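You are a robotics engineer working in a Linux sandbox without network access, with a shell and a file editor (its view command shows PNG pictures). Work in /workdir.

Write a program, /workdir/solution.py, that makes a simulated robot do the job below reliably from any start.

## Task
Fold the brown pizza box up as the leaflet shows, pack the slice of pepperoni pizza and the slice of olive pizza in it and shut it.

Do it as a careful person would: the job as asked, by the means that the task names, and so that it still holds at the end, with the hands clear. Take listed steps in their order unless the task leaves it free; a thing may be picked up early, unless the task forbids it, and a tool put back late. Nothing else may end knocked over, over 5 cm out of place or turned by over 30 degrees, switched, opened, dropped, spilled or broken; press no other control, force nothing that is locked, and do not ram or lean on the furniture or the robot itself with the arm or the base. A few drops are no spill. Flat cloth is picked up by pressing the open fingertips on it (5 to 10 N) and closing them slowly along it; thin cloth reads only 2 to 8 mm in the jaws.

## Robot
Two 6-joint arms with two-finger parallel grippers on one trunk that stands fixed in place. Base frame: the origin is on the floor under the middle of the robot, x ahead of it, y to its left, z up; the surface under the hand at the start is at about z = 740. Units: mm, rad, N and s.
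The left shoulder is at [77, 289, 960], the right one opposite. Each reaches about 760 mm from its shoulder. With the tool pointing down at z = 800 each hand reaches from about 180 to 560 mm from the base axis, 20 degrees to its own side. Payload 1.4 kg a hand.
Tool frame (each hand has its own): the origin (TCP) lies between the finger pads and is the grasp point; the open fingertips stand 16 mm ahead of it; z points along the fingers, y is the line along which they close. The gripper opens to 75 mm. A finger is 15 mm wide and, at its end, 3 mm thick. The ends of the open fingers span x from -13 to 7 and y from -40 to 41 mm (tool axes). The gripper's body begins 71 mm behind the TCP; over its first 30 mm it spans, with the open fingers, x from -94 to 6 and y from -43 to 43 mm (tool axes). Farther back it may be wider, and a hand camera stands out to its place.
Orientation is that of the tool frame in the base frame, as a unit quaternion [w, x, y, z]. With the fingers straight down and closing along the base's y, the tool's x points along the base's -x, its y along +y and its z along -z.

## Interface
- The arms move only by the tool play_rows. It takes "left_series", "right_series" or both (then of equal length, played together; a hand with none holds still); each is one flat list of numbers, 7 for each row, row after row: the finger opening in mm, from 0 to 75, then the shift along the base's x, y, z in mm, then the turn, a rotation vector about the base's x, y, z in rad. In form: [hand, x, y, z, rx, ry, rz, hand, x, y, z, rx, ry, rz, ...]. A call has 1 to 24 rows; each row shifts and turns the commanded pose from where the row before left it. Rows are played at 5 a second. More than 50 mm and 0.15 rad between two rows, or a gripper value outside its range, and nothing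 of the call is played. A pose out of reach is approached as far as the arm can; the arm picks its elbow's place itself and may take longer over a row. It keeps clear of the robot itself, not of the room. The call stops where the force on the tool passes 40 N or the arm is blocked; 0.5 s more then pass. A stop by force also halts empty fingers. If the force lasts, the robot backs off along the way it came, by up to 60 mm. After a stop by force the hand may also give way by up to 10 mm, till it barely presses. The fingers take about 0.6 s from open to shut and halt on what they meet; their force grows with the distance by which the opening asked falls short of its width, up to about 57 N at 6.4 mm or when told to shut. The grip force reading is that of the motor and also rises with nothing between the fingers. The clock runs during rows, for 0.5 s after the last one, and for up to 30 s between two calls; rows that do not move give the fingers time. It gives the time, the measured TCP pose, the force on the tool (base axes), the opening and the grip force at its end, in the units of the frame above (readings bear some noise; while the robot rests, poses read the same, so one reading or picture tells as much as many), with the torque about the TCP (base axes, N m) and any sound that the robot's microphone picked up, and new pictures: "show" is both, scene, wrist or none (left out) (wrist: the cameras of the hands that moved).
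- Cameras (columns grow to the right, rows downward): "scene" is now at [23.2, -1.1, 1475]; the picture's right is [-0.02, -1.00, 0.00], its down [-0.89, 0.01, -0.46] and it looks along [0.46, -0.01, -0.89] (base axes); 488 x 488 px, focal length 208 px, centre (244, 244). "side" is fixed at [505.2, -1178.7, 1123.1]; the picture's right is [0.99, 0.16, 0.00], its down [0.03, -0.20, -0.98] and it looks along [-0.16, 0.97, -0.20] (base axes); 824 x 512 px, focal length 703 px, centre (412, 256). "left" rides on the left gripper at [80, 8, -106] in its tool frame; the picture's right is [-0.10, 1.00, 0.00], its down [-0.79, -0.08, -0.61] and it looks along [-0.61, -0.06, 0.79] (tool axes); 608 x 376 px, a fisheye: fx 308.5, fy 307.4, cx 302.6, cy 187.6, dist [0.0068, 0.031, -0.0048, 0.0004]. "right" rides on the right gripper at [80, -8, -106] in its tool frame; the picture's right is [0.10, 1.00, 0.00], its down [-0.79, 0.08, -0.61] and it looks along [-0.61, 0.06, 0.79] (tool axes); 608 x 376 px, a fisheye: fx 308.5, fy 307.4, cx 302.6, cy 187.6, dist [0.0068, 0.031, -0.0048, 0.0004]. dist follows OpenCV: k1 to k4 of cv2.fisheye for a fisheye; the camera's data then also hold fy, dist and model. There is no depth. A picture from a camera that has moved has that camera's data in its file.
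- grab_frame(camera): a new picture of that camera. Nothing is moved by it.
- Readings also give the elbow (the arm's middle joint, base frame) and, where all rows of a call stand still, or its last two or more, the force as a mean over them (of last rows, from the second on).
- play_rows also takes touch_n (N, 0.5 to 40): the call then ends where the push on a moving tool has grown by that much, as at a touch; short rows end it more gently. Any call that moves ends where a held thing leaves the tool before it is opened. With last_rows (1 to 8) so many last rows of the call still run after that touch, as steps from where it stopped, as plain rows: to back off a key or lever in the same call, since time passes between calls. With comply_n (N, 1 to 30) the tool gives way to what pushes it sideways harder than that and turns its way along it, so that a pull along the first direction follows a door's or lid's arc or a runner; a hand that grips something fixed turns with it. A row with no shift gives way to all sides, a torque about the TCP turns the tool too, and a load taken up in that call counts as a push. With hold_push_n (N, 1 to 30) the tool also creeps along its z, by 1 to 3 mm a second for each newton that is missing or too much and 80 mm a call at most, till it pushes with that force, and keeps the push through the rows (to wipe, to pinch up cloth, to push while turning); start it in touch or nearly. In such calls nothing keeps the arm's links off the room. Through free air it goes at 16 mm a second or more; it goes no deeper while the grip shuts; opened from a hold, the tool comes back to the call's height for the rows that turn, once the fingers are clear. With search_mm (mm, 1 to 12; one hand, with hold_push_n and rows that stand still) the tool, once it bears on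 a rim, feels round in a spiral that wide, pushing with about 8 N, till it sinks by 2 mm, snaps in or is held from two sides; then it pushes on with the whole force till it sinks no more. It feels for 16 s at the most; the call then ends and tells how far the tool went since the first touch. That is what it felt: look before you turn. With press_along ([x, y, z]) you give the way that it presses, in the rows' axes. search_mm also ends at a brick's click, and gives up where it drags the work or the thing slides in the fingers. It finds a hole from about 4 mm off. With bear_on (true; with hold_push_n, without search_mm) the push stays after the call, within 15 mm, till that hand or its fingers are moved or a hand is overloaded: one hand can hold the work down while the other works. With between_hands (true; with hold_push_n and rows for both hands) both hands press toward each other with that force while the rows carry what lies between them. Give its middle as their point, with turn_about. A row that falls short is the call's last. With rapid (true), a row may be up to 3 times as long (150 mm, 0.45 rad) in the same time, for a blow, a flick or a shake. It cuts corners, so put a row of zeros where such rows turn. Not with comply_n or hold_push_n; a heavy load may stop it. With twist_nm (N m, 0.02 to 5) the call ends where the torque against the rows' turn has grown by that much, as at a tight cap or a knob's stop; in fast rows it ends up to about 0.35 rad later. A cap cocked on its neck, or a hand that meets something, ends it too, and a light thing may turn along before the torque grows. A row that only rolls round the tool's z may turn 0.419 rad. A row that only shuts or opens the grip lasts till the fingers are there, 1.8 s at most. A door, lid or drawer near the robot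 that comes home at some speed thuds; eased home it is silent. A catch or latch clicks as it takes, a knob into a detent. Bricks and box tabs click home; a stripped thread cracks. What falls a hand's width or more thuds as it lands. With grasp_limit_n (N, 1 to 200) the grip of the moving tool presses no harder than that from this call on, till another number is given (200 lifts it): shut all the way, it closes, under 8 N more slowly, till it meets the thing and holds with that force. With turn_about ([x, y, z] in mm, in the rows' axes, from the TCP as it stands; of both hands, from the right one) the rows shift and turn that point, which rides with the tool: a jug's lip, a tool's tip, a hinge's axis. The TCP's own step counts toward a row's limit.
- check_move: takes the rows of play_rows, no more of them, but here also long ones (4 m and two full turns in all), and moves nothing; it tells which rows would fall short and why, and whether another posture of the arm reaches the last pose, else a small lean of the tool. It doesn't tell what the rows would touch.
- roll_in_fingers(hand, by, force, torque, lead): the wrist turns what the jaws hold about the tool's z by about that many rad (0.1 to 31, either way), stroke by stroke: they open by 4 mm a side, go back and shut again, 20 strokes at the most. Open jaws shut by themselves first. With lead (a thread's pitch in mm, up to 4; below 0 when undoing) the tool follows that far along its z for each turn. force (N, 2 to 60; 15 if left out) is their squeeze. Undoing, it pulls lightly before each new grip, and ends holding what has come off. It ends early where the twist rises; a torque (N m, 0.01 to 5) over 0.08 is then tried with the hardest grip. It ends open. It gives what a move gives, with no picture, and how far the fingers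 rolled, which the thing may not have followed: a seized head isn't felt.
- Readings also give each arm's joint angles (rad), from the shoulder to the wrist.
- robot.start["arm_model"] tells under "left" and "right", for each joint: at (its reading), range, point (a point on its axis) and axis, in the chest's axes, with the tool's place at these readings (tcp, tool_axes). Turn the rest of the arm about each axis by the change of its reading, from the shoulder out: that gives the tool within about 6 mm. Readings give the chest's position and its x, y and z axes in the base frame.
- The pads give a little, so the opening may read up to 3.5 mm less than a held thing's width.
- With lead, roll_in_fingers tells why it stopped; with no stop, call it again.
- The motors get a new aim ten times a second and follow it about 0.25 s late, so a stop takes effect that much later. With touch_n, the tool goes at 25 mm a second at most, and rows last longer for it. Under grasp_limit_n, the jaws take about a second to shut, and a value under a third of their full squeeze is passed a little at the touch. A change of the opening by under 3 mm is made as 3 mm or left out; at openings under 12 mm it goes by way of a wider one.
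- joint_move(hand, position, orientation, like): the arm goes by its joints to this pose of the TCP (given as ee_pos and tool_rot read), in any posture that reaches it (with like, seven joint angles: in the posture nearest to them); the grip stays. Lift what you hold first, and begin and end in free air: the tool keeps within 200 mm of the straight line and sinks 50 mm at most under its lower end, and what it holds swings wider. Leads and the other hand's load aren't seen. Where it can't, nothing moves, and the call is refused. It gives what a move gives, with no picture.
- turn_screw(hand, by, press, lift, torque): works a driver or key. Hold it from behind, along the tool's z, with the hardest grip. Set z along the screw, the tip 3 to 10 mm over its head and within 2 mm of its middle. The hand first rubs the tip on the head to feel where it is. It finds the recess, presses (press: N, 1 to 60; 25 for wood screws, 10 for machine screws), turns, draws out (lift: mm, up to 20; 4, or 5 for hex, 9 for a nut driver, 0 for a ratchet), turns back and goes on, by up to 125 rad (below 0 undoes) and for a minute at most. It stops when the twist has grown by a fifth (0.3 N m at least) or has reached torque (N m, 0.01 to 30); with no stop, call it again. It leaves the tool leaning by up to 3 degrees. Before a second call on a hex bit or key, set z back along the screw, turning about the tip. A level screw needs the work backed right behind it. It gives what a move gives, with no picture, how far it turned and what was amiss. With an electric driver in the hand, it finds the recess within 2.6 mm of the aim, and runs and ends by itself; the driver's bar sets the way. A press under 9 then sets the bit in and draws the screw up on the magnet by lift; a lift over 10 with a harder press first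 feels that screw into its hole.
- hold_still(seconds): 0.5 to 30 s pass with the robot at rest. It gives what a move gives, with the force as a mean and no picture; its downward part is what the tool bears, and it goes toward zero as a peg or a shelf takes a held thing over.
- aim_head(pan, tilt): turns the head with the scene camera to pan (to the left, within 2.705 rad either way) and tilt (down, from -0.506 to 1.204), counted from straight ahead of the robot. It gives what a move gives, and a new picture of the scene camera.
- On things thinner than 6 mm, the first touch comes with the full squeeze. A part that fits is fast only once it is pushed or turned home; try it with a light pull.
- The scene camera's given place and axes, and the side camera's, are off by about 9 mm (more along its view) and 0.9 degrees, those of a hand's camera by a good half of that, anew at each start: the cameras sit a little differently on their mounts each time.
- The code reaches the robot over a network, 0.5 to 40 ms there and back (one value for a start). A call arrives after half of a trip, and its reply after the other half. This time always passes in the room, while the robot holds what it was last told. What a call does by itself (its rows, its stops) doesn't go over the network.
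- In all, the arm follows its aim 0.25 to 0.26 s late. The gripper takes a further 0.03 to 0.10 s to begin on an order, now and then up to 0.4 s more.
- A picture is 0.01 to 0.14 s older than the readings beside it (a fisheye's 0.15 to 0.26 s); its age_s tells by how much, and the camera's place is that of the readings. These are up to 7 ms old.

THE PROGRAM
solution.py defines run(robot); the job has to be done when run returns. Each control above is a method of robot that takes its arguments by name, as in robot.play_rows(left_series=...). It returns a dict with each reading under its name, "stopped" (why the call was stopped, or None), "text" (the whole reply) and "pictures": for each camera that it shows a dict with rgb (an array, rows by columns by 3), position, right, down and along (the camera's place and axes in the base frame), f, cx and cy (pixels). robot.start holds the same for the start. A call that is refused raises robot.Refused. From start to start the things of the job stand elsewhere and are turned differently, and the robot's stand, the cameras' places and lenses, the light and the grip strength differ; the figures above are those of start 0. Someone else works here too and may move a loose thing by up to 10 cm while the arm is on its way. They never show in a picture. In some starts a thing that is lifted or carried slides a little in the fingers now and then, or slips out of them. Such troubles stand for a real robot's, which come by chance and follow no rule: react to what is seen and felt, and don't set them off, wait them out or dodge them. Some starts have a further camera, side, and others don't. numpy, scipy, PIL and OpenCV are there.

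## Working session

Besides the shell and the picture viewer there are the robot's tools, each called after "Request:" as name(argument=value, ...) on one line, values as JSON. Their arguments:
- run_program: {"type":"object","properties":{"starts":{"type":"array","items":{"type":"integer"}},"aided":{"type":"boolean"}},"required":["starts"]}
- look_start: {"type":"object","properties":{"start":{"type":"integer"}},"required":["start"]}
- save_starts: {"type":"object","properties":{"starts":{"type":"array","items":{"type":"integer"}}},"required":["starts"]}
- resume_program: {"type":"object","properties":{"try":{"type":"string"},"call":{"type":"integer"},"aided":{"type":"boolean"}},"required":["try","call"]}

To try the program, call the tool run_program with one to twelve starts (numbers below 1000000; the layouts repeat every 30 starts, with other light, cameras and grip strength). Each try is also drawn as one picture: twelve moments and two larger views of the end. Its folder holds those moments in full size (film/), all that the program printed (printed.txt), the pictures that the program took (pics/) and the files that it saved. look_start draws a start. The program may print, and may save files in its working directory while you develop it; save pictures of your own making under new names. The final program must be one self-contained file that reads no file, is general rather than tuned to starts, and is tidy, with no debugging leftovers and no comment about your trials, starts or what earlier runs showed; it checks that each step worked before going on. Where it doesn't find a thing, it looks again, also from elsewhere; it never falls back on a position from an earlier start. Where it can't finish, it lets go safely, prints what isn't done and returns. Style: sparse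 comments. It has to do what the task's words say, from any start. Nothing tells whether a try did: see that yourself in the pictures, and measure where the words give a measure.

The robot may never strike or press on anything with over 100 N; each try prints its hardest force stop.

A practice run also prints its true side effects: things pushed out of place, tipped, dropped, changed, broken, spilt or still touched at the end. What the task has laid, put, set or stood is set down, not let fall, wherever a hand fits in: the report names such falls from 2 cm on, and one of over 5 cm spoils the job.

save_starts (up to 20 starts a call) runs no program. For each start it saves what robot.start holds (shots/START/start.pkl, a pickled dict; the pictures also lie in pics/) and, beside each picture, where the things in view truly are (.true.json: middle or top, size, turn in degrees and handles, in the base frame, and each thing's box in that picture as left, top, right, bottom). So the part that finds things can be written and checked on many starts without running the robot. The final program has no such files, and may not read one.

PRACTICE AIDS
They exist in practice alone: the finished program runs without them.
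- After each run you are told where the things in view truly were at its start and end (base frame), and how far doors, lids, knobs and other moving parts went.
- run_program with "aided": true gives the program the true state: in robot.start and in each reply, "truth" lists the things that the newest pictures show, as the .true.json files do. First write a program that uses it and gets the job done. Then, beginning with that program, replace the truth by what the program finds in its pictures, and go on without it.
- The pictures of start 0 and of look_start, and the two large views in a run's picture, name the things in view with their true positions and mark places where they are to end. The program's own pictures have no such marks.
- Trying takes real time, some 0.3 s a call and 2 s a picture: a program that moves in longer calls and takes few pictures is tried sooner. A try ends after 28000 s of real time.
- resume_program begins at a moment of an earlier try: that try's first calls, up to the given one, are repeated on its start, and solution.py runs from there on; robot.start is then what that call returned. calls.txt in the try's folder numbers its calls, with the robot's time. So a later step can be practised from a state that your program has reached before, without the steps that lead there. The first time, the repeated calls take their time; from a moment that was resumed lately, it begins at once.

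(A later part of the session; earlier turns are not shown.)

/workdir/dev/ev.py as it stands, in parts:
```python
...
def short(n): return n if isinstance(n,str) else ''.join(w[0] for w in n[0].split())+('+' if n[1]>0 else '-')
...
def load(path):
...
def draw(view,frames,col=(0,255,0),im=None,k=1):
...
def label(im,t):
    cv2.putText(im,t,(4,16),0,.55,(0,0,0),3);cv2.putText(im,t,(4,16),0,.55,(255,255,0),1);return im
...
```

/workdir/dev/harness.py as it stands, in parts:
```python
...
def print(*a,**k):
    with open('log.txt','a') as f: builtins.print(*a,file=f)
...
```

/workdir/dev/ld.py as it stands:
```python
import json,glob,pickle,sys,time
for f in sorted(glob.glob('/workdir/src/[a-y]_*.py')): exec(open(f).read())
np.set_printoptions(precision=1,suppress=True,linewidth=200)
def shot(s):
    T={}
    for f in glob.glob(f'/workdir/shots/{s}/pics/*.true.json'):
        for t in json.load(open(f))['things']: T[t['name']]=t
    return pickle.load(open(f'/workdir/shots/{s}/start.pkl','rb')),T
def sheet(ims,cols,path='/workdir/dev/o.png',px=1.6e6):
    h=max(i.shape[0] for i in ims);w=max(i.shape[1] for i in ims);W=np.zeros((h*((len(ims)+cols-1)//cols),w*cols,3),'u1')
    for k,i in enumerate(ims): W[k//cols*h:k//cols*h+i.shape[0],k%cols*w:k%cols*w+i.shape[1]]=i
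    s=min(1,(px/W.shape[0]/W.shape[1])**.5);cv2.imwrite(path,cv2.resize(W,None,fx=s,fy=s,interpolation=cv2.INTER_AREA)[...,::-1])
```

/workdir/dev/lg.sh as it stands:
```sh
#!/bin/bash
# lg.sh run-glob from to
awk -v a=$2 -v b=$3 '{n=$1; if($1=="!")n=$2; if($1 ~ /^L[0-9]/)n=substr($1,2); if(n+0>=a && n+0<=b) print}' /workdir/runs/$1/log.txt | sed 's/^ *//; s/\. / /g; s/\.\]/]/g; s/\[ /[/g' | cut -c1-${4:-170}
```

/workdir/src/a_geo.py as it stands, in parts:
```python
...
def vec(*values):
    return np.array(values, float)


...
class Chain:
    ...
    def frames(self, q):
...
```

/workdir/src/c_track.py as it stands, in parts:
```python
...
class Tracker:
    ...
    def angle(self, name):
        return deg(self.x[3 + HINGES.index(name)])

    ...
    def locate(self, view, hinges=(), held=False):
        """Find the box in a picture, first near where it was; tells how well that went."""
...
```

```bash
cd /workdir && cat src/c_track.py
```

```text
def edge_samples(step=5.0):
    """Points on the cut edges and creases: panel, place, direction, and the panel across."""
    names, rows = list(PANELS), []
    for name, (parent, point, out, outline) in PANELS.items():
        children = [child for child in HINGES if PANELS[child][0] == name]
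        for a, b in zip(outline, np.roll(outline, -1, 0)):
            if any(max(abs((v - PANELS[c][1]) @ PANELS[c][2]) for v in (a, b)) < 0.1
                   for c in children):
                continue
            crease = parent and max(abs((v - point) @ out) for v in (a, b)) < 0.1
            count = int(norm(b - a) / step)
            for t in (np.arange(count) + 0.5) / max(count, 1):
                rows.append([names.index(name), *(a + (b - a) * t), *unit(b - a),
                             names.index(parent) if crease else -1])
    rows = np.array(rows)
    return rows[:, 0].astype(int), rows[:, 1:4], rows[:, 4:7], rows[:, 7].astype(int)


def carried_by(name):
    return [] if name == "base" else [name] + carried_by(PANELS[name][0])


SAMPLES = edge_samples()
CARRIES = np.array([[hinge in carried_by(name) for hinge in HINGES] for name in PANELS])
HULLS = [cv2.convexHull(panel[3][:, :2].astype("f4"))[:, 0].astype(float)
         for panel in PANELS.values()]
OUTWARDS = [(np.roll(hull, -1, 0) - hull) @ np.array([[0, -1], [1, 0]]) for hull in HULLS]
RIMS = [np.vstack([np.linspace(a, b, int(norm(b - a) / 20) + 1, endpoint=False)
                   for a, b in zip(outline, np.roll(outline, -1, 0))])
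        for *_, outline in PANELS.values()]
OUTLINE, GROOVE, FLUTES, STEP = range(4)
Fit = namedtuple("Fit", "mark quality x cov missed")
RIDGE = [list(PANELS).index(name) for name in ("top", "inner")]


def cast(frames, origin, rays):
    """How far along each ray each panel lies; inf where the ray misses it."""
    hits = []
    for (p, r), hull, outward in zip(frames.values(), HULLS, OUTWARDS):
        start, way = (origin - p) @ r, r.T @ rays.T
        far = -start[2] / (way[2] + 1e-12)
        spot = start[:2, None] + way[:2] * far
        within = (outward @ spot <= dot(hull, outward)[:, None]).all(0)
        hits.append(np.where(within & (far > 0), far, np.inf))
    return np.array(hits).T


def sample(image, pixels):
    u = pixels.astype("f4").reshape(len(pixels), -1, 2)
    return cv2.remap(image, u, None, cv2.INTER_LINEAR,
                     borderMode=cv2.BORDER_REPLICATE).reshape(pixels.shape[:-1])


def silhouette(view, frames):
    mask = np.zeros(view.free.shape, "u1")
    for (p, r), rim in zip(frames.values(), RIMS):
        cv2.fillPoly(mask, [np.int32(view.pixel(p + rim @ r.T) * 8 + 0.5)], 1, shift=3)
    return mask


class Edges:
    """The edges of the box that a view should show: outlines, flat creases and edges over card."""

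    def __init__(self, view, frames, without=(), border=5):
        panel, spot, way, across = SAMPLES
        origins, rots = (np.array(v) for v in zip(*frames.values()))
        point = origins[panel] + np.einsum("nij,nj->ni", rots[panel], spot)
        keep = view.inside(view.pixel(point), border) & (view.pick(view.free, point) >= (border > 0))
        keep &= ~CARRIES[:, [HINGES.index(hinge) for hinge in without]].any(1)[panel]
        panel, point, way, across = panel[keep], point[keep], way[keep], across[keep]
        along, normal = np.einsum("nij,nj->ni", rots[panel], way), rots[panel][:, :, 2]
        out, sight = cross(along, normal), unit(view.p - point)
        facing, hits, rows = dot(sight, normal), cast(frames, view.p, -sight), np.arange(len(panel))
        hits[rows, panel] = hits[rows, np.where(across < 0, panel, across)] = np.inf
        seen = hits.min(1) > norm(point - view.p, axis=1) - 1.5
        flat = (across >= 0) & (dot(normal, rots[across][:, :, 2]) > 0.97)
        bent, aside = (across >= 0) & ~flat, unit(cross(along, sight))
        point = point + np.where(bent[:, None], aside, normal) * np.sign(facing)[:, None] * CARD / 2
        pixel = view.pixel(point)
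        slopes = (view.pixel(point[:, None] + 0.1 * np.eye(3)) - pixel[:, None]) * 10
        run = np.einsum("nij,ni->nj", slopes, along)
        side = unit(run) @ np.array([[0, 1], [-1, 0]])
        side *= np.sign(np.einsum("nij,ni,nj->n", slopes, out, side))[:, None]
        gain = np.einsum("nij,nj->ni", slopes, side)
        beyond = view.ray(pixel + side * (2 + 5 * norm(gain, axis=1))[:, None])
        outline = ~flat & np.isinf(cast(frames, view.p, beyond).min(1))
        raised = (across < 0) & (point[:, 2] > TABLE + 9)
        keep = seen & (outline | raised | flat & ~np.isin(panel, RIDGE))
        keep &= (np.abs(facing) > 0.12) | raised & (dot(sight, out) > 0)
        cut = np.abs(dot(gain, normal)) * CARD * (dot(sight, out) > 0) * (across < 0)
        kind = np.select([flat, raised & (cut > 2) & (np.abs(way[:, 1]) > 0.7), outline],
                         [GROOVE, FLUTES, OUTLINE], STEP)
        self.panel, self.point, self.pixel, self.side = panel[keep], point[keep], pixel[keep], side[keep]
        self.run, self.gain, self.outline, self.kind = run[keep], gain[keep], outline[keep], kind[keep]
        self.wide = np.where(flat, np.maximum(4 * dot(gain, out), 2), cut)[keep]

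    def strength(self, view, offsets):
        """How much the picture looks like each edge at some offsets across it."""
        def at(image, shift, along=(-1.7, 0, 1.7)):
            moved = (offsets[own] + np.reshape(shift, (-1, 1)))[..., None] * self.side[own, None]
            return np.array([sample(image, (self.pixel + self.run * by)[own, None] + moved) for by in along])

        def light(shift):
            return at(view.light, shift).mean(0)

        def warmth(shift):
            return at(view.warmth, shift).mean(0)

        marks = np.zeros(offsets.shape)
        for kind in set(self.kind):
            own = self.kind == kind
            wide = self.wide[own]
            if kind == OUTLINE:
                marks[own] = (warmth(-1) - warmth(1)) / (light(-3) + 20) * (light(4 + wide) > 55)
                continue
            if kind == GROOVE:
                middle = (light(0) + light(wide / 4) + light(-wide / 4)) / 3
                change = 4 * (np.minimum(light(-wide), light(wide)) - middle)
            elif kind == FLUTES:
                band = np.array([at(view.light, wide * share, range(-4, 5)) for share in (0.2, 0.5, 0.8)])
                middle, change = band.mean((0, 1)), 1.5 * band.std(1).mean(0)
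            else:
                middle, change = light(0), np.abs(light(-1) - light(1))
            marks[own] = change / (middle + 20) * (warmth(wide / 3 - 1) > 0.25 * middle)
        return marks

    def match(self, view, reach):
        """Search across each edge for its place in the picture."""
        steps = np.linspace(-1, 1, 41 if reach.max() > 6 else 21)
        offsets = reach[:, None] * steps
        score = self.strength(view, offsets)
        best, rows = (score * (1 - 0.3 * steps ** 2)).argmax(1), np.arange(len(reach))
        found = (score[rows, best] > 0.1) & (np.abs(steps[best]) < 1) & ((self.kind == OUTLINE) | (reach < 12))
        return offsets[rows, best], found


def likeness(view, frames, grooves=True):
    """How well the box in that state explains the picture, in pixels of edge."""
    edges = Edges(view, frames)
    offsets = np.tile(np.linspace(-2.5, 2.5, 5), (len(edges.kind), 1))
    support = np.clip(edges.strength(view, offsets).max(1) / 0.2, 0, 1) - 0.5
    lengths = 5 * norm(edges.run, axis=1) * (grooves | (edges.kind != GROOVE))
    return support @ lengths + view.brown[silhouette(view, frames) > 0].sum() / 6


def misfit(view, frames):
    """The share of the box's outline at which card is missing or runs on, and its length."""
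    mask, size = silhouette(view, frames), np.ones((11, 11), "u1")
    inner, outer = cv2.erode(mask, size), cv2.dilate(mask, size)
    marks = np.r_[view.brown[inner > cv2.erode(inner, None)], -view.brown[cv2.dilate(outer, None) > outer]]
    return ((marks < -0.5).sum() + 30) / ((np.abs(marks) > 0.5).sum() + 30)


def slide_to_fit(view, place, folds, doubtful, span):
    """The place within a span at which the box's outline fits the picture best."""
    edges = Edges(view, panel_frames(place, folds), doubtful, -span * 3)
    spots, gain = edges.point[edges.outline], edges.gain[edges.outline]
    spots, out = (spots - vec(*place[:2], TABLE)) @ turn(Z, place[2]), unit(gain) @ turn(Z, place[2])
    if len(spots) < 20:
        return place
    size, step = vec(1, 1, 1 / 170), max(8, span / 7)
    widths = np.resize([2.5, 5, step], len(spots))[:, None]
    fit = contrast(view, view.brown, spots - out * widths, spots + out * widths)
    seeds = place + grid(*[np.arange(-span, span + 1, step)] * 3) * size
    return best_place(lambda places: fit(places) - norm((places - place) / size, axis=-1) / span / 50,
                      seeds, size * step / 2)[0]


class Tracker:
    """A Kalman filter over the box's place and folds and the errors of arms and cameras."""

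    PLACE, FOLDS = slice(0, 3), slice(3, 17)
    CAMERAS = {"left": slice(17, 44), "right": slice(44, 71), "scene": slice(71, 77)}

    def __init__(self, arms):
        self.arms, self.fixed = arms, set()
        spread = np.r_[15, 15, 0.05, np.full(14, 1e-3), Arm.SPREAD, Arm.SPREAD,
                       9, 9, 14, np.full(3, 0.015)]
        self.adopt(np.r_[np.zeros(17), Arm.MEAN, Arm.MEAN, np.zeros(6)], np.diag(spread ** 2))

    def adopt(self, x, cov):
        self.x, self.cov = x, cov
        for side, arm in self.arms.items():
            arm.errors = x[self.CAMERAS[side]].copy()

    @property
    def place(self):
        return self.x[self.PLACE].copy()

    @property
    def folds(self):
        return self.x[self.FOLDS].copy()

    def frames(self):
        return panel_frames(self.x[self.PLACE], self.x[self.FOLDS])

    def angle(self, name):
        return deg(self.x[3 + HINGES.index(name)])

    def spread(self, name):
        return deg(np.sqrt(np.diag(self.cov)[3 + HINGES.index(name)]))

    def reset(self, index, value, spread):
        self.x[index], self.cov[index], self.cov[:, index] = value, 0, 0
        self.cov[index, index] = spread ** 2

    def expect(self, name, angle, spread):
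        self.reset(3 + HINGES.index(name), rad(angle), rad(spread))

    def loosen(self, shift):
        self.cov[:3, :3] += np.diag(vec(shift, shift, shift / 150) ** 2)

    def camera(self, view, x):
        errors, play = x[self.CAMERAS[view.name]], np.r_[x[77:], np.zeros(6)][:6]
        if view.name in self.arms:
            arm = self.arms[view.name]
            return arm.camera(arm.q + play, errors)
        return view.given[0] + errors[:3], rot_exp(errors[3:]) @ view.given[1]

    def aim(self, view):
        view.p, view.r = self.camera(view, self.x)
        return view

    def camera_twists(self, view, x):
        p, r = self.camera(view, x)
        twists = np.zeros((len(x), 6))
        for i in [*range(77)[self.CAMERAS[view.name]], *range(77, len(x))]:
            p1, r1 = self.camera(view, x + 1e-4 * (np.arange(len(x)) == i))
            spin = rot_log(r1 @ r.T) / 1e-4
            twists[i] = -np.r_[(p1 - p) / 1e-4 + cross(p, spin), spin]
        return twists

    def jacobian(self, edges, frames, twists):
        """How each edge shifts across itself with the state."""
        twists[:3] = [*X, 0, 0, 0], [*Y, 0, 0, 0], [*cross(frames["base"][0], Z), *Z]
        for i, name in enumerate(HINGES):
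            (p, r), (_, pivot, outward, _) = frames[name], PANELS[name]
            axis = r @ cross(outward, Z)
            twists[3 + i] = np.r_[cross(p + r @ pivot, axis), axis]
        jac = np.c_[edges.gain, cross(edges.point, edges.gain)] @ twists.T
        jac[:, self.FOLDS] *= CARRIES[edges.panel]
        return jac

    def update(self, view, hint, without=()):
        """Fit the state to the edges in a picture, in which the box seems to have that place."""
        prior = np.r_[self.x, np.zeros(6)]
        cov = np.diag(np.r_[np.zeros(77), np.full(6, 0.002 ** 2)])
        cov[:77, :77] = self.cov
        root = np.linalg.cholesky(cov + 1e-14 * np.eye(83))
        x, twists = prior, self.camera_twists(view, prior)
        for share in (None, 0.8, 0.5, 0.3, 0.15, 0, 0):
            view.p, view.r = self.camera(view, x)
            frames = panel_frames(x[self.PLACE], x[self.FOLDS])
            edges = Edges(view, frames, without)
            if len(edges.panel) < 12:
                return edges.panel, edges.panel < 0
            slopes = self.jacobian(edges, frames, twists)
            jac = slopes @ root
            if share is None:
                shift = slopes[:, :3] @ (hint - x[:3])
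                found, reach, miss = 1, 20, 0 * shift
            else:
                near = np.maximum(1.6 * norm(edges.gain, axis=1), 3)
                reach = np.maximum(np.minimum(norm(jac, axis=1), 7 * near) * share, near)
                miss, found = shift, _ = edges.match(view, reach)
            wanted = shift + slopes @ (x - prior)
            for power in (1, 1, 2, 2):
                weight = found / (1 + (miss * 3 / reach) ** 2) ** power / (reach / 2) ** 2
                weight *= np.where(edges.kind == STEP, 0.3, 1)
                info = np.eye(83) + (jac.T * weight) @ jac
                step = np.linalg.solve(info, (jac.T * weight) @ wanted)
                miss = wanted - jac @ step
            x = prior + root @ step
        view.p, view.r = self.camera(view, x)
        self.adopt(x[:77], (root @ np.linalg.solve(info, root.T))[:77, :77])
        return edges.panel, found & (np.abs(miss) < reach / 2)

    def calibrate(self, view, span):
        """Learn a camera's errors from a picture of the box at rest, if it fits."""
        before = self.x, self.cov
        _, good = self.update(view, slide_to_fit(self.aim(view), self.place, self.folds, (), span))
        if good.sum() / (len(good) + 5) - 2 * misfit(view, self.frames()) > 0.4:
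            return True
        self.adopt(*before)
        return False

    def scan(self, view, hinge):
        """Try a fold at every angle, and take the one that the picture speaks for."""
        folds, usual, spread = self.folds, self.angle(hinge), self.spread(hinge)
        angles, marks = np.r_[usual, np.arange(0, 118, 3)], []
        for angle in angles:
            folds[HINGES.index(hinge)] = rad(angle)
            marks.append(likeness(view, panel_frames(self.place, folds), False))
        marks = marks - 8 * np.log1p(((angles - usual) / max(spread, 3)) ** 2)
        self.x[3 + HINGES.index(hinge)] = rad(angles[marks.argmax()])
        return self.angle(hinge)

    def explain(self, view, place, hinges):
        """Starting from a place, search for the doubtful folds, and fit all to the edges."""
        self.loosen(norm((place - self.place) * vec(1, 1, 150)))
        self.x[:3], before = place, (np.r_[place, self.x[3:]], self.cov.copy())
        if hinges:
            self.update(view, place, hinges)
            place, angles = self.place, [self.scan(view, hinge) for hinge in hinges]
            self.adopt(*before)
            for hinge, angle in zip(hinges, angles):
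                self.expect(hinge, angle, max(self.spread(hinge), 6))
        panels, good = self.update(view, place)
        missed = [hinge for i, hinge in enumerate(HINGES, 1) if hinge not in self.fixed
                  and 4 + good[panels == i].sum() < 0.55 * (panels == i).sum()]
        quality = good.sum() / (len(good) + 5) - 2 * misfit(view, self.frames())
        return Fit(likeness(view, self.frames()), quality, self.x, self.cov, missed)

    def locate(self, view, hinges=(), held=False):
        """Find the box in a picture, first near where it was; tells how well that went."""
        for i, hinge in enumerate(HINGES, 3):
            self.cov[i, i] += rad(0.3 + (self.x[i] > 0.1)) ** 2 * (hinge not in self.fixed)
        start = self.x, self.cov

        def attempt(best, span, hinges):
            self.adopt(start[0].copy(), start[1].copy())
            place = best.x[:3] if best else self.place
            if span:
                place = slide_to_fit(self.aim(view), self.place, self.folds, hinges, span)
            fit = self.explain(view, place, hinges)
            return best if best and best.mark + 30 + span > fit.mark else fit

        best = attempt(None, 0, hinges)
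        for span, enough in [(16, 0.75)] if held else [(32, 0.75), (126, 0.5)]:
            if best.quality < enough:
                best = attempt(best, span, hinges)
        if set(best.missed) - set(hinges) and best.quality > 0.15 and not held:
            best = attempt(best, 0, [hinge for hinge in HINGES if hinge in (*hinges, *best.missed)])
        self.adopt(*(best[2:4] if best.quality > 0.3 else start))
        self.aim(view)
        return best.quality

    def see_fingertips(self, view):
        """The open fingertips in the picture tell where the camera sits on the hand."""
        arm = self.arms[view.name]
        value = gaussian_filter(view.rgb.max(2).astype("f4"), 0.6)
        tips = np.array([[6, sign * (arm.width / 2 + 1), 0] for sign in (-1, 1)])

        def predict(x):
            view.p, view.r = self.camera(view, x)
            p, r = arm.pose(errors=x[self.CAMERAS[arm.side]])
            return view.pixel(p + tips @ r.T).ravel()

        seen = []
        for u in predict(self.x).reshape(2, 2):
            left, top = int(u[0]) - 45, int(u[1]) - 45
            patch = cv2.resize(value[top:top + 110, left:left + 90], None, fx=4, fy=4,
                               interpolation=cv2.INTER_CUBIC)
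            level = (np.percentile(patch[-40:], 10) + np.median(patch[:120])) / 2
            labels = cv2.connectedComponents((patch < level).astype("u1"))[1]
            rows, cols = np.nonzero(labels == np.bincount(labels[-1], minlength=2)[1:].argmax() + 1)
            if len(rows) < 500:
                return False
            end = (rows > rows.min() + 4) & (rows < rows.min() + 12)
            if rows.min() == 0 or not 4 < np.ptp(cols[end]) < 48:
                return False
            seen += [left + (cols[end].mean() + 0.5) / 4 - 0.5, top + rows.min() / 4 - 0.5]
        x = self.x
        for _ in range(3):
            now, jac = predict(x), np.zeros((4, 77))
            for i in range(77)[self.CAMERAS[arm.side]][21:]:
                jac[:, i] = (predict(x + 1e-4 * (np.arange(77) == i)) - now) / 1e-4
            error = seen - now + jac @ (x - self.x)
            doubt = np.linalg.inv(jac @ self.cov @ jac.T + 0.6 * np.eye(4))
            gain = self.cov @ jac.T @ doubt
            x = self.x + gain @ error
        if error @ doubt @ error > 30:
            return False
        self.adopt(x, self.cov - gain @ jac @ self.cov)
        return True
```

```bash
cd /workdir && cat dev/ev.py dev/trb.py | cut -c1-260; grep -h "L[0-9]* . NO" runs/066_*/log.txt | wc -l;  grep "L[0-9]* . NO" runs/066_*/log.txt | cut -c10-150
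```

```text
"""Offline access to recorded pictures."""
import os;os.environ['OMP_NUM_THREADS']=os.environ['OPENBLAS_NUM_THREADS']='1'
exec(open('/workdir/dev/ld.py').read())
cv2.setNumThreads(1)
def short(n): return n if isinstance(n,str) else ''.join(w[0] for w in n[0].split())+('+' if n[1]>0 else '-')
class Fake:
    class Refused(Exception): pass
    def grab_frame(s,camera): return {'pictures':{camera:s.pic}}
_J={}
def job_of(run):
    if run not in _J:
        f=Fake();f.start=pickle.load(open(sorted(glob.glob(run+'/ck*.pkl') or glob.glob('/workdir/runs/*'+run[run.rindex('_'):]+'/ck*.pkl'))[0],'rb'))[2];_J[run]=Job(f)
    return _J[run]
def load(path):
    if not path.endswith('pkl'):
        a,b,c=path.split(':');path=f'/workdir/runs/{int(a):03d}_start{b}/v/{int(c):04d}.pkl'
    rec=pickle.load(open(path,'rb'));job=job_of(path[:path.index('/v/')])
    rec['id']=':'.join(str(int(v)) for v in re.findall(r'(\d+)_start(\d+)/v/(\d+)',path)[0])
    job.robot.pic=dict(rec['pic'],rgb=cv2.imread(path[:-4]+'_'+rec['cam']+'.jpg')[...,::-1].copy())
    job.box.adopt(rec['x'].copy(),rec['cov'].copy())
    for k,(q,d,w) in rec['arms'].items(): a=job.arms[k];a.q=a.q_plan=q;a.drift=d;a.width=w
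    return job,job.picture(rec['cam']),rec
def draw(view,frames,col=(0,255,0),im=None,k=1):
    im=cv2.resize(view.rgb,None,fx=k,fy=k,interpolation=cv2.INTER_CUBIC) if im is None else im
    for j,(name,(p,r)) in enumerate(frames.items()):
        o=p+PANELS[name][3]@r.T
        for a,b in zip(o,np.roll(o,-1,0)):
            P=a+(b-a)*np.linspace(0,1,int(norm(b-a)/3)+2)[:,None];h=cast(frames,view.p,unit(P-view.p));h[:,j]=np.inf
            for u in view.pixel(P[h.min(1)>norm(P-view.p,axis=1)-2]):
                if view.inside(u,0): u=((u+.5)*k).astype(int);im[u[1]:u[1]+2,u[0]:u[0]+2]=col
    return im
def label(im,t):
    cv2.putText(im,t,(4,16),0,.55,(0,0,0),3);cv2.putText(im,t,(4,16),0,.55,(255,255,0),1);return im
def paths(pat='06[1-4]*'): return sorted(glob.glob(f'/workdir/runs/{pat}/v/*.pkl'))
def ck(run,i):
    n,first,start,A,D=pickle.load(open(f'/workdir/runs/{run}/ck{i}.pkl','rb'));f=Fake();f.start=start;job=Job(f)
    for o,d in zip((job,job.left,job.right,job.box),D): vars(o).update(d)
    return job
import sys;sys.path.insert(0,'/workdir/dev')
from tr import *
R=pickle.load(open('/tmp/tr.pkl','rb'))
def show(ids,cols=3,px=1.5e6,k=1):
    ims=[]
    for i in ids:
        r=[r for r in R if r['id']==i][0];job,v,rec=load(i);v.p,v.r=r['cam'];x=r['x']
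        f=x[3:17].copy()
        for h,a in rec['live'].items(): f[HINGES.index(h)]=rad(a)
        im=draw(v,panel_frames(x[:3],f),(255,0,255),k=k);ims.append(label(draw(v,panel_frames(x[:3],x[3:17]),im=im,k=k),i))
    sheet(ims,cols,px=px)
if __name__=='__main__': exec(sys.argv[1])
23
start16/log.txt:  L230 r NO-0.54 e[52.8 -2.7 11.5] be+=-6+6 fe-=29+1 BAD
start16/log.txt:  L324 r NO-0.29 e[-2.3 -0.8  0.3] front=0+116 BAD
start16/log.txt:  L327 r NO-0.43 e[-2.3 -0.8  0.3] front=0+116 BAD
start16/log.txt:  L330 r NO0.14 e[-2.3 -0.8  0.3] front=0+116 BAD
start2/log.txt:  L704 r NO0.07 e[-4.   0.2  0.1] top=89-18 lid=-0-4 BAD
start2/log.txt:  L739 r NO0.15 e[-4.7  1.4  0.2] top=89-18 BAD
start2/log.txt:  L774 r NO-0.10 e[-5.3  0.9  0.3] top=89-18 back=28+6 BAD
start2/log.txt:  L809 r NO0.08 e[-5.2  1.3  0.2] top=89-18 BAD
start2/log.txt:  L866 r NO0.21 e[-7.4 -0.3  0.3] top=89-18 BAD
start2/log.txt:  L869 r NO0.30 e[-7.4 -0.3  0.3] top=89-18 BAD
start2/log.txt:  L890 r NO0.26 e[-9.7 -1.6  0.7] top=89-19 BAD
start2/log.txt:  L909 r NO0.21 e[-8.7 -3.4 -0.1] top=89-18 lid=63-6 flap=57-4 be+=90-5 be-=90-6 BAD
start2/log.txt:  L1083 r NO-0.22 e[-7.1 -8.8  0.7] top=93-23 inner=87+6 lid=95-38 flap=84-52 w+=99-73 be-=89-4 w-=94-13 BAD
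start27/log.txt:  L305 l NO0.04 e[0.6 2.7 0.2] top=54+6 s+=70+10 fe+=116-9 s-=82+4 BAD
start27/log.txt:  L336 l NO-0.38 e[-1.1  1.4  0.3] front=52+38 top=39+51 inner=65+25 s+=76+14 s-=75+15 fe-=84+6 BAD
start27/log.txt:  L345 l NO0.02 e[-1.7  0.9  0.3] front=52-20 top=39+50 inner=65+25 fe+=90-43 s-=75+18 fe-=84+11 BAD
start27/log.txt:  L348 l NO-0.10 e[-1.7  0.9  0.3] front=52-20 top=39+50 inner=65+25 fe+=90-43 s-=75+18 fe-=84+11 BAD
start27/log.txt:  L381 r NO0.05 e[0.9 4.3 0.6] front=52+37 top=39-30 inner=65-59 BAD
start27/log.txt:  L410 l NO-0.44 e[ 2.4 -0.3 -0.2] front=37+53 top=31+59 inner=53+37 s+=76+14 be+=90-4 s-=71+19 fe-=69+21 BAD
start27/log.txt:  L419 l NO0.12 e[-1.2  1.   0.3] front=37-6 top=31+59 inner=53+37 be+=90-4 fe-=69+21 BAD
start27/log.txt:  L426 l NO0.30 e[-1.6  0.1  0.1] front=37-8 top=31+57 inner=53-60 be+=90-4 BAD
start8/log.txt:  L346 r NO-0.14 e[ 1.4 -9.9 -1.4] front=88+1 BAD
start8/log.txt:  L363 r NO0.30 e[ 2.9 -4.1  0.1] front=83+6 fe-=88+6 
```

```bash
cd /workdir && cat >> dev/ev.py <<'E'
def relook(i,k=1):
    job,v,rec=load(i);job.box.fixed=rec.get('fixed',set());f0=job.box.frames();im=draw(v,f0,(0,128,255),k=k)
    w=job.box.locate(v,rec['hinges'] or (),rec.get('held',False));x=job.box.x
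    e=' '.join(f'{short(h)}={a:.0f}{job.box.angle(h)-a:+.0f}' for h,a in rec['live'].items() if abs(job.box.angle(h)-a)>4)
    print(i,f'{w:.2f}',None if rec['place'] is None else np.round((job.box.place-rec['place']-rec['offset'])*vec(1,1,57.3),1),e)
    return label(draw(v,job.box.frames(),im=im,k=k) if w>.3 else im,i)
E
rm -f dev/o.png; python3 - <<'E'
import sys;sys.path.insert(0,'dev')
from ev import *
sheet([relook(i) for i in '66:16:230 66:16:324 66:16:327 66:2:704 66:2:866 66:2:890 66:2:1083 66:27:305 66:8:346'.split()],3,px=1.6e6)
E
dev/lg.sh 066_start16 215 236 200;dev/lg.sh 066_start16 300 332 200
```

```text
66:16:230 -0.61 [52.8 -2.7 11.5] be+=-6+6
66:16:324 -0.31 [-2.3 -0.8  0.3] front=0+116
66:16:327 -0.44 [-2.3 -0.8  0.3] front=0+116
66:2:704 0.09 [-4.   0.2  0.1] top=89-18 lid=-0-4
66:2:866 0.22 [-7.4 -0.3  0.3] top=89-18
66:2:890 0.27 [-9.7 -1.6  0.7] top=89-19
66:2:1083 -0.17 [-7.1 -8.8  0.7] top=93-23 inner=87+6 lid=95-38 flap=84-52 w+=99-73 be-=89-4 w-=94-13
66:27:305 0.16 [0.6 2.7 0.2] top=54+6 s+=70+10 fe+=116-9 s-=82+4
66:8:346 -0.14 [ 1.4 -9.9 -1.4] 
215 fold_ear:1952 r[-110 -132 6] lag[-1.2 0 0.2] w0.0 g38.5 F[-1 1 -0] |  349 211 742 38.0 0
216 fold_ear:1956 r[-91 -43 11] lag[13.5 -0.4 5.1] w0.0 g38.0 F[3 1 -1] | s-=71 fe-=29 349 211 742 38.0 0
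217 fold_ear:1959 r[-53 -105 22] lag[4.2 1.1 2.6] w0.0 g38.4 F[3 1 0] |  349 211 742 38.0 0
218 park:1127 l[78 259 204] lag[0.8 19.1 25.7] w0.0 g36.4 F[0 1 -1] r[-51 -106 94] lag[2.3 1.8 3.8] w0.0 g38.3 F[-2 -0 -1] |  349 211 742 38.0 0
219 park:1127 l[78 277 229] lag[0 0.9 0.9] w0.0 g36.8 F[-0 -1 -0] |  349 211 742 38.0 0
220 inspect:1741 r[-68 -110 124] lag[1 4.9 5.3] w75.1 g0.0 F[3 1 0] |  349 211 742 38.0 0
221 inspect:1741 r[-69 -107 126] lag[2.1 1.8 3.1] w75.1 g0.0 F[3 -0 0] |  349 211 742 38.0 0
L222 r ok0.76 e[-4  -4.6  0.9] s-=71+0 fe-=29+1 
224 park:1127 r[-526 -463 226] lag[0.6 -3.9 2.3] w75.1 g0.1 F[0 -0 0] |  349 211 742 38.0 0
225 fold_ear:1939 l[-4 173 61] lag[4.6 -1.5 1.4] w0.0 g36.4 F[1 1 0] |  349 211 742 38.0 0
226 clench:1105 l[-2 172 60] lag[2.6 -0.9 2.6] w0.0 g36.6 F[-0 0 0] |  349 211 742 38.0 0
227 fold_ear:1944 l[-10 183 -12] lag[10.2 -12.6 14.3] w0.0 g37.0 F[-3 1 6] | s+=74 be+=-5 294 206 806 46.0 49
228 fold_ear:1946 r[-126 -138 89] lag[6.2 2.4 3.7] w75.1 g0.0 F[1 -2 1] |  292 209 803 45.0 49
229 fold_ear:1947 r[-123 -137 89] lag[3.5 1.9 3.7] w75.1 g0.0 F[-1 -1 1] |  292 209 803 46.0 49
L230 r NO-0.54 e[52.8 -2.7 11.5] be+=-6+6 fe-=29+1 BAD
! 230 FAILED the box can't be made out fold_ear:1947 look:1718
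231 let_go:2293 l[15 170 74] lag[-6.2 -0 1.2] w0.0 g37.2 F[0 0 0] | be+=-1 281 229 742 18.0 0
232 park:1127 r[-526 -466 224] lag[0.3 -1.4 3.4] w75.1 g0.1 F[-1 0 -1] |  281 229 742 18.0 0
233 inspect:1741 l[-16 -9 131] lag[1.5 1.1 -1.3] w74.7 g0.1 F[1 -1 -2] |  281 229 742 18.0 0
234 inspect:1741 l[-16 -9 131] lag[1.5 1.2 -1.2] w74.7 g0.0 F[-0 0 -1] |  281 229 742 18.0 0
L235 l ok0.52 e[2.4 -5.5  0.4] 
300 clench:1105 l[-122 132 76] lag[0.7 0 0.5] w0.0 g40.3 F[-0 0 1] |  414 180 742 7.0 0
301 fold_ear:1952 l[-114 132 5] lag[2.2 0.6 0.8] w0.0 g39.9 F[0 0 1] |  414 180 742 7.0 0
302 fold_ear:1956 l[-80 44 19] lag[3.9 0.8 -0.7] w0.0 g40.1 F[2 0 -0] | s-=65 be-=172 414 180 742 7.0 0
303 fold_ear:1959 l[-47 105 31] lag[-4.1 -2.1 -1.5] w0.0 g40.4 F[1 1 1] | be-=91 414 180 742 7.0 0
304 park:1127 l[-49 104 102] lag[-1.5 -1.8 -0.6] w0.0 g40.0 F[-0 0 -0] r[-161 -564 198] lag[-106.7 -72.7 31.3] w0.0 g40.6 F[1 -1 0] |  414 180 742 7.0 0
305 park:1127 r[-271 -635 228] lag[3.4 -2.1 1.5] w0.0 g40.2 F[-0 -1 1] |  414 180 742 7.0 0
306 inspect:1741 l[-74 77 133] lag[-7.3 3.5 -3.1] w75.1 g0.1 F[1 1 0] |  414 180 742 7.0 0
307 inspect:1741 l[-76 80 133] lag[-5.5 0.8 -2.8] w75.1 g0.1 F[1 -0 -0] |  414 180 742 7.0 0
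L308 l ok0.83 e[1.7 -0.8  0.1] s-=65+0 be-=90+0 
309 run:2459 l[-75 79 133] lag[-5.5 0.8 -2.8] w75.1 g0.0 F[1 -0 0] |  414 180 742 7.0 0
311 pinch:1848 l[-91 45 72] lag[-2.7 -0.2 -0.3] w45.0 g0.1 F[1 -0 -1] |  414 180 742 7.0 0
312 pinch:1852 l[-90 44 73] lag[-3.6 0.6 -0.5] w45.0 g0.1 F[1 -0 -0] |  414 180 742 7.0 0
L313 l ok0.48 e[0.9 -3.4  0.2] front=0+116 BAD
314 pinch:1855 l[-96 46 66] lag[0.2 -0.9 0.1] w45.0 g0.1 F[1 -0 -0] |  414 180 742 7.0 0
315 pinch:1857 l[-93 48 7] lag[1.1 -3 1.1] w44.8 g0.1 F[-1 -0 3] |  414 180 741 7.0 0
316 pinch:1857 l[-92 48 6] lag[1.2 -1.3 1 ] w44.8 g0.0 F[-0 0 2] |  414 180 741 7.0 0
317 pinch:1857 l[-92 48 6] lag[1.1 -1.2 0.9] w44.8 g0.0 F[-0 0 3] |  414 180 741 7.0 0
318 pinch:1857 l[-92 48 6] lag[1.1 -1.1 0.9] w44.8 g0.0 F[-0 1 1] |  414 180 741 7.0 0
319 clench:1105 l[-83 44 8] lag[-4.1 0.6 0.1] w12.2 g0.4 F[-1 0 1] | s-=76 422 180 742 8.0 0
320 clench:1105 l[-82 44 8] lag[-5 0.9 0 ] w2.7 g9.6 F[-1 0 0] | s-=89 418 178 742 7.0 0
321 pinch:1861 l[-82 44 8] lag[-5.3 0.4 0 ] w2.3 g31.4 F[-1 0 0] |  418 178 742 7.0 0
322 inspect:1741 r[-36 -162 99] lag[4.3 0.1 0.5] w75.1 g0.1 F[-1 -1 -0] |  417 177 742 7.0 0
323 inspect:1741 r[-35 -160 99] lag[4 -1.2 0.3] w75.1 g0.1 F[-2 -1 0] |  417 177 742 7.0 0
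L324 r NO-0.29 e[-2.3 -0.8  0.3] front=0+116 BAD
325 inspect:1741 r[-4 -171 96] lag[2.6 3.2 3.8] w75.1 g0.0 F[-1 -0 1] |  417 177 742 7.0 0
326 inspect:1741 r[-3 -170 97] lag[2 2.6 3.2] w75.1 g0.1 F[0 0 1] |  417 177 742 7.0 0
L327 r NO-0.43 e[-2.3 -0.8  0.3] front=0+116 BAD
328 inspect:1741 r[-46 -101 100] lag[4.5 -4.7 1.4] w75.1 g0.1 F[-0 -0 -1] |  417 177 742 7.0 0
329 inspect:1741 r[-44 -103 102] lag[2.6 -2.6 -0.6] w75.1 g0.1 F[-0 -0 -1] |  417 177 742 7.0 0
L330 r NO0.14 e[-2.3 -0.8  0.3] front=0+116 BAD
! 330 FAILED the box can't be made out roll_front:1974 inspect:1745
331 let_go:2293 l[-81 57 80] lag[-5.9 0.2 0.4] w27.5 g0.0 F[-0 0 -1] | s-=74 420 179 742 6.0 0
332 let_go:2293 r[-51 -103 175] lag[0.4 -3.1 -0.2] w75.1 g0.1 F[-0 0 0] |  420 179 742 6.0 0
```

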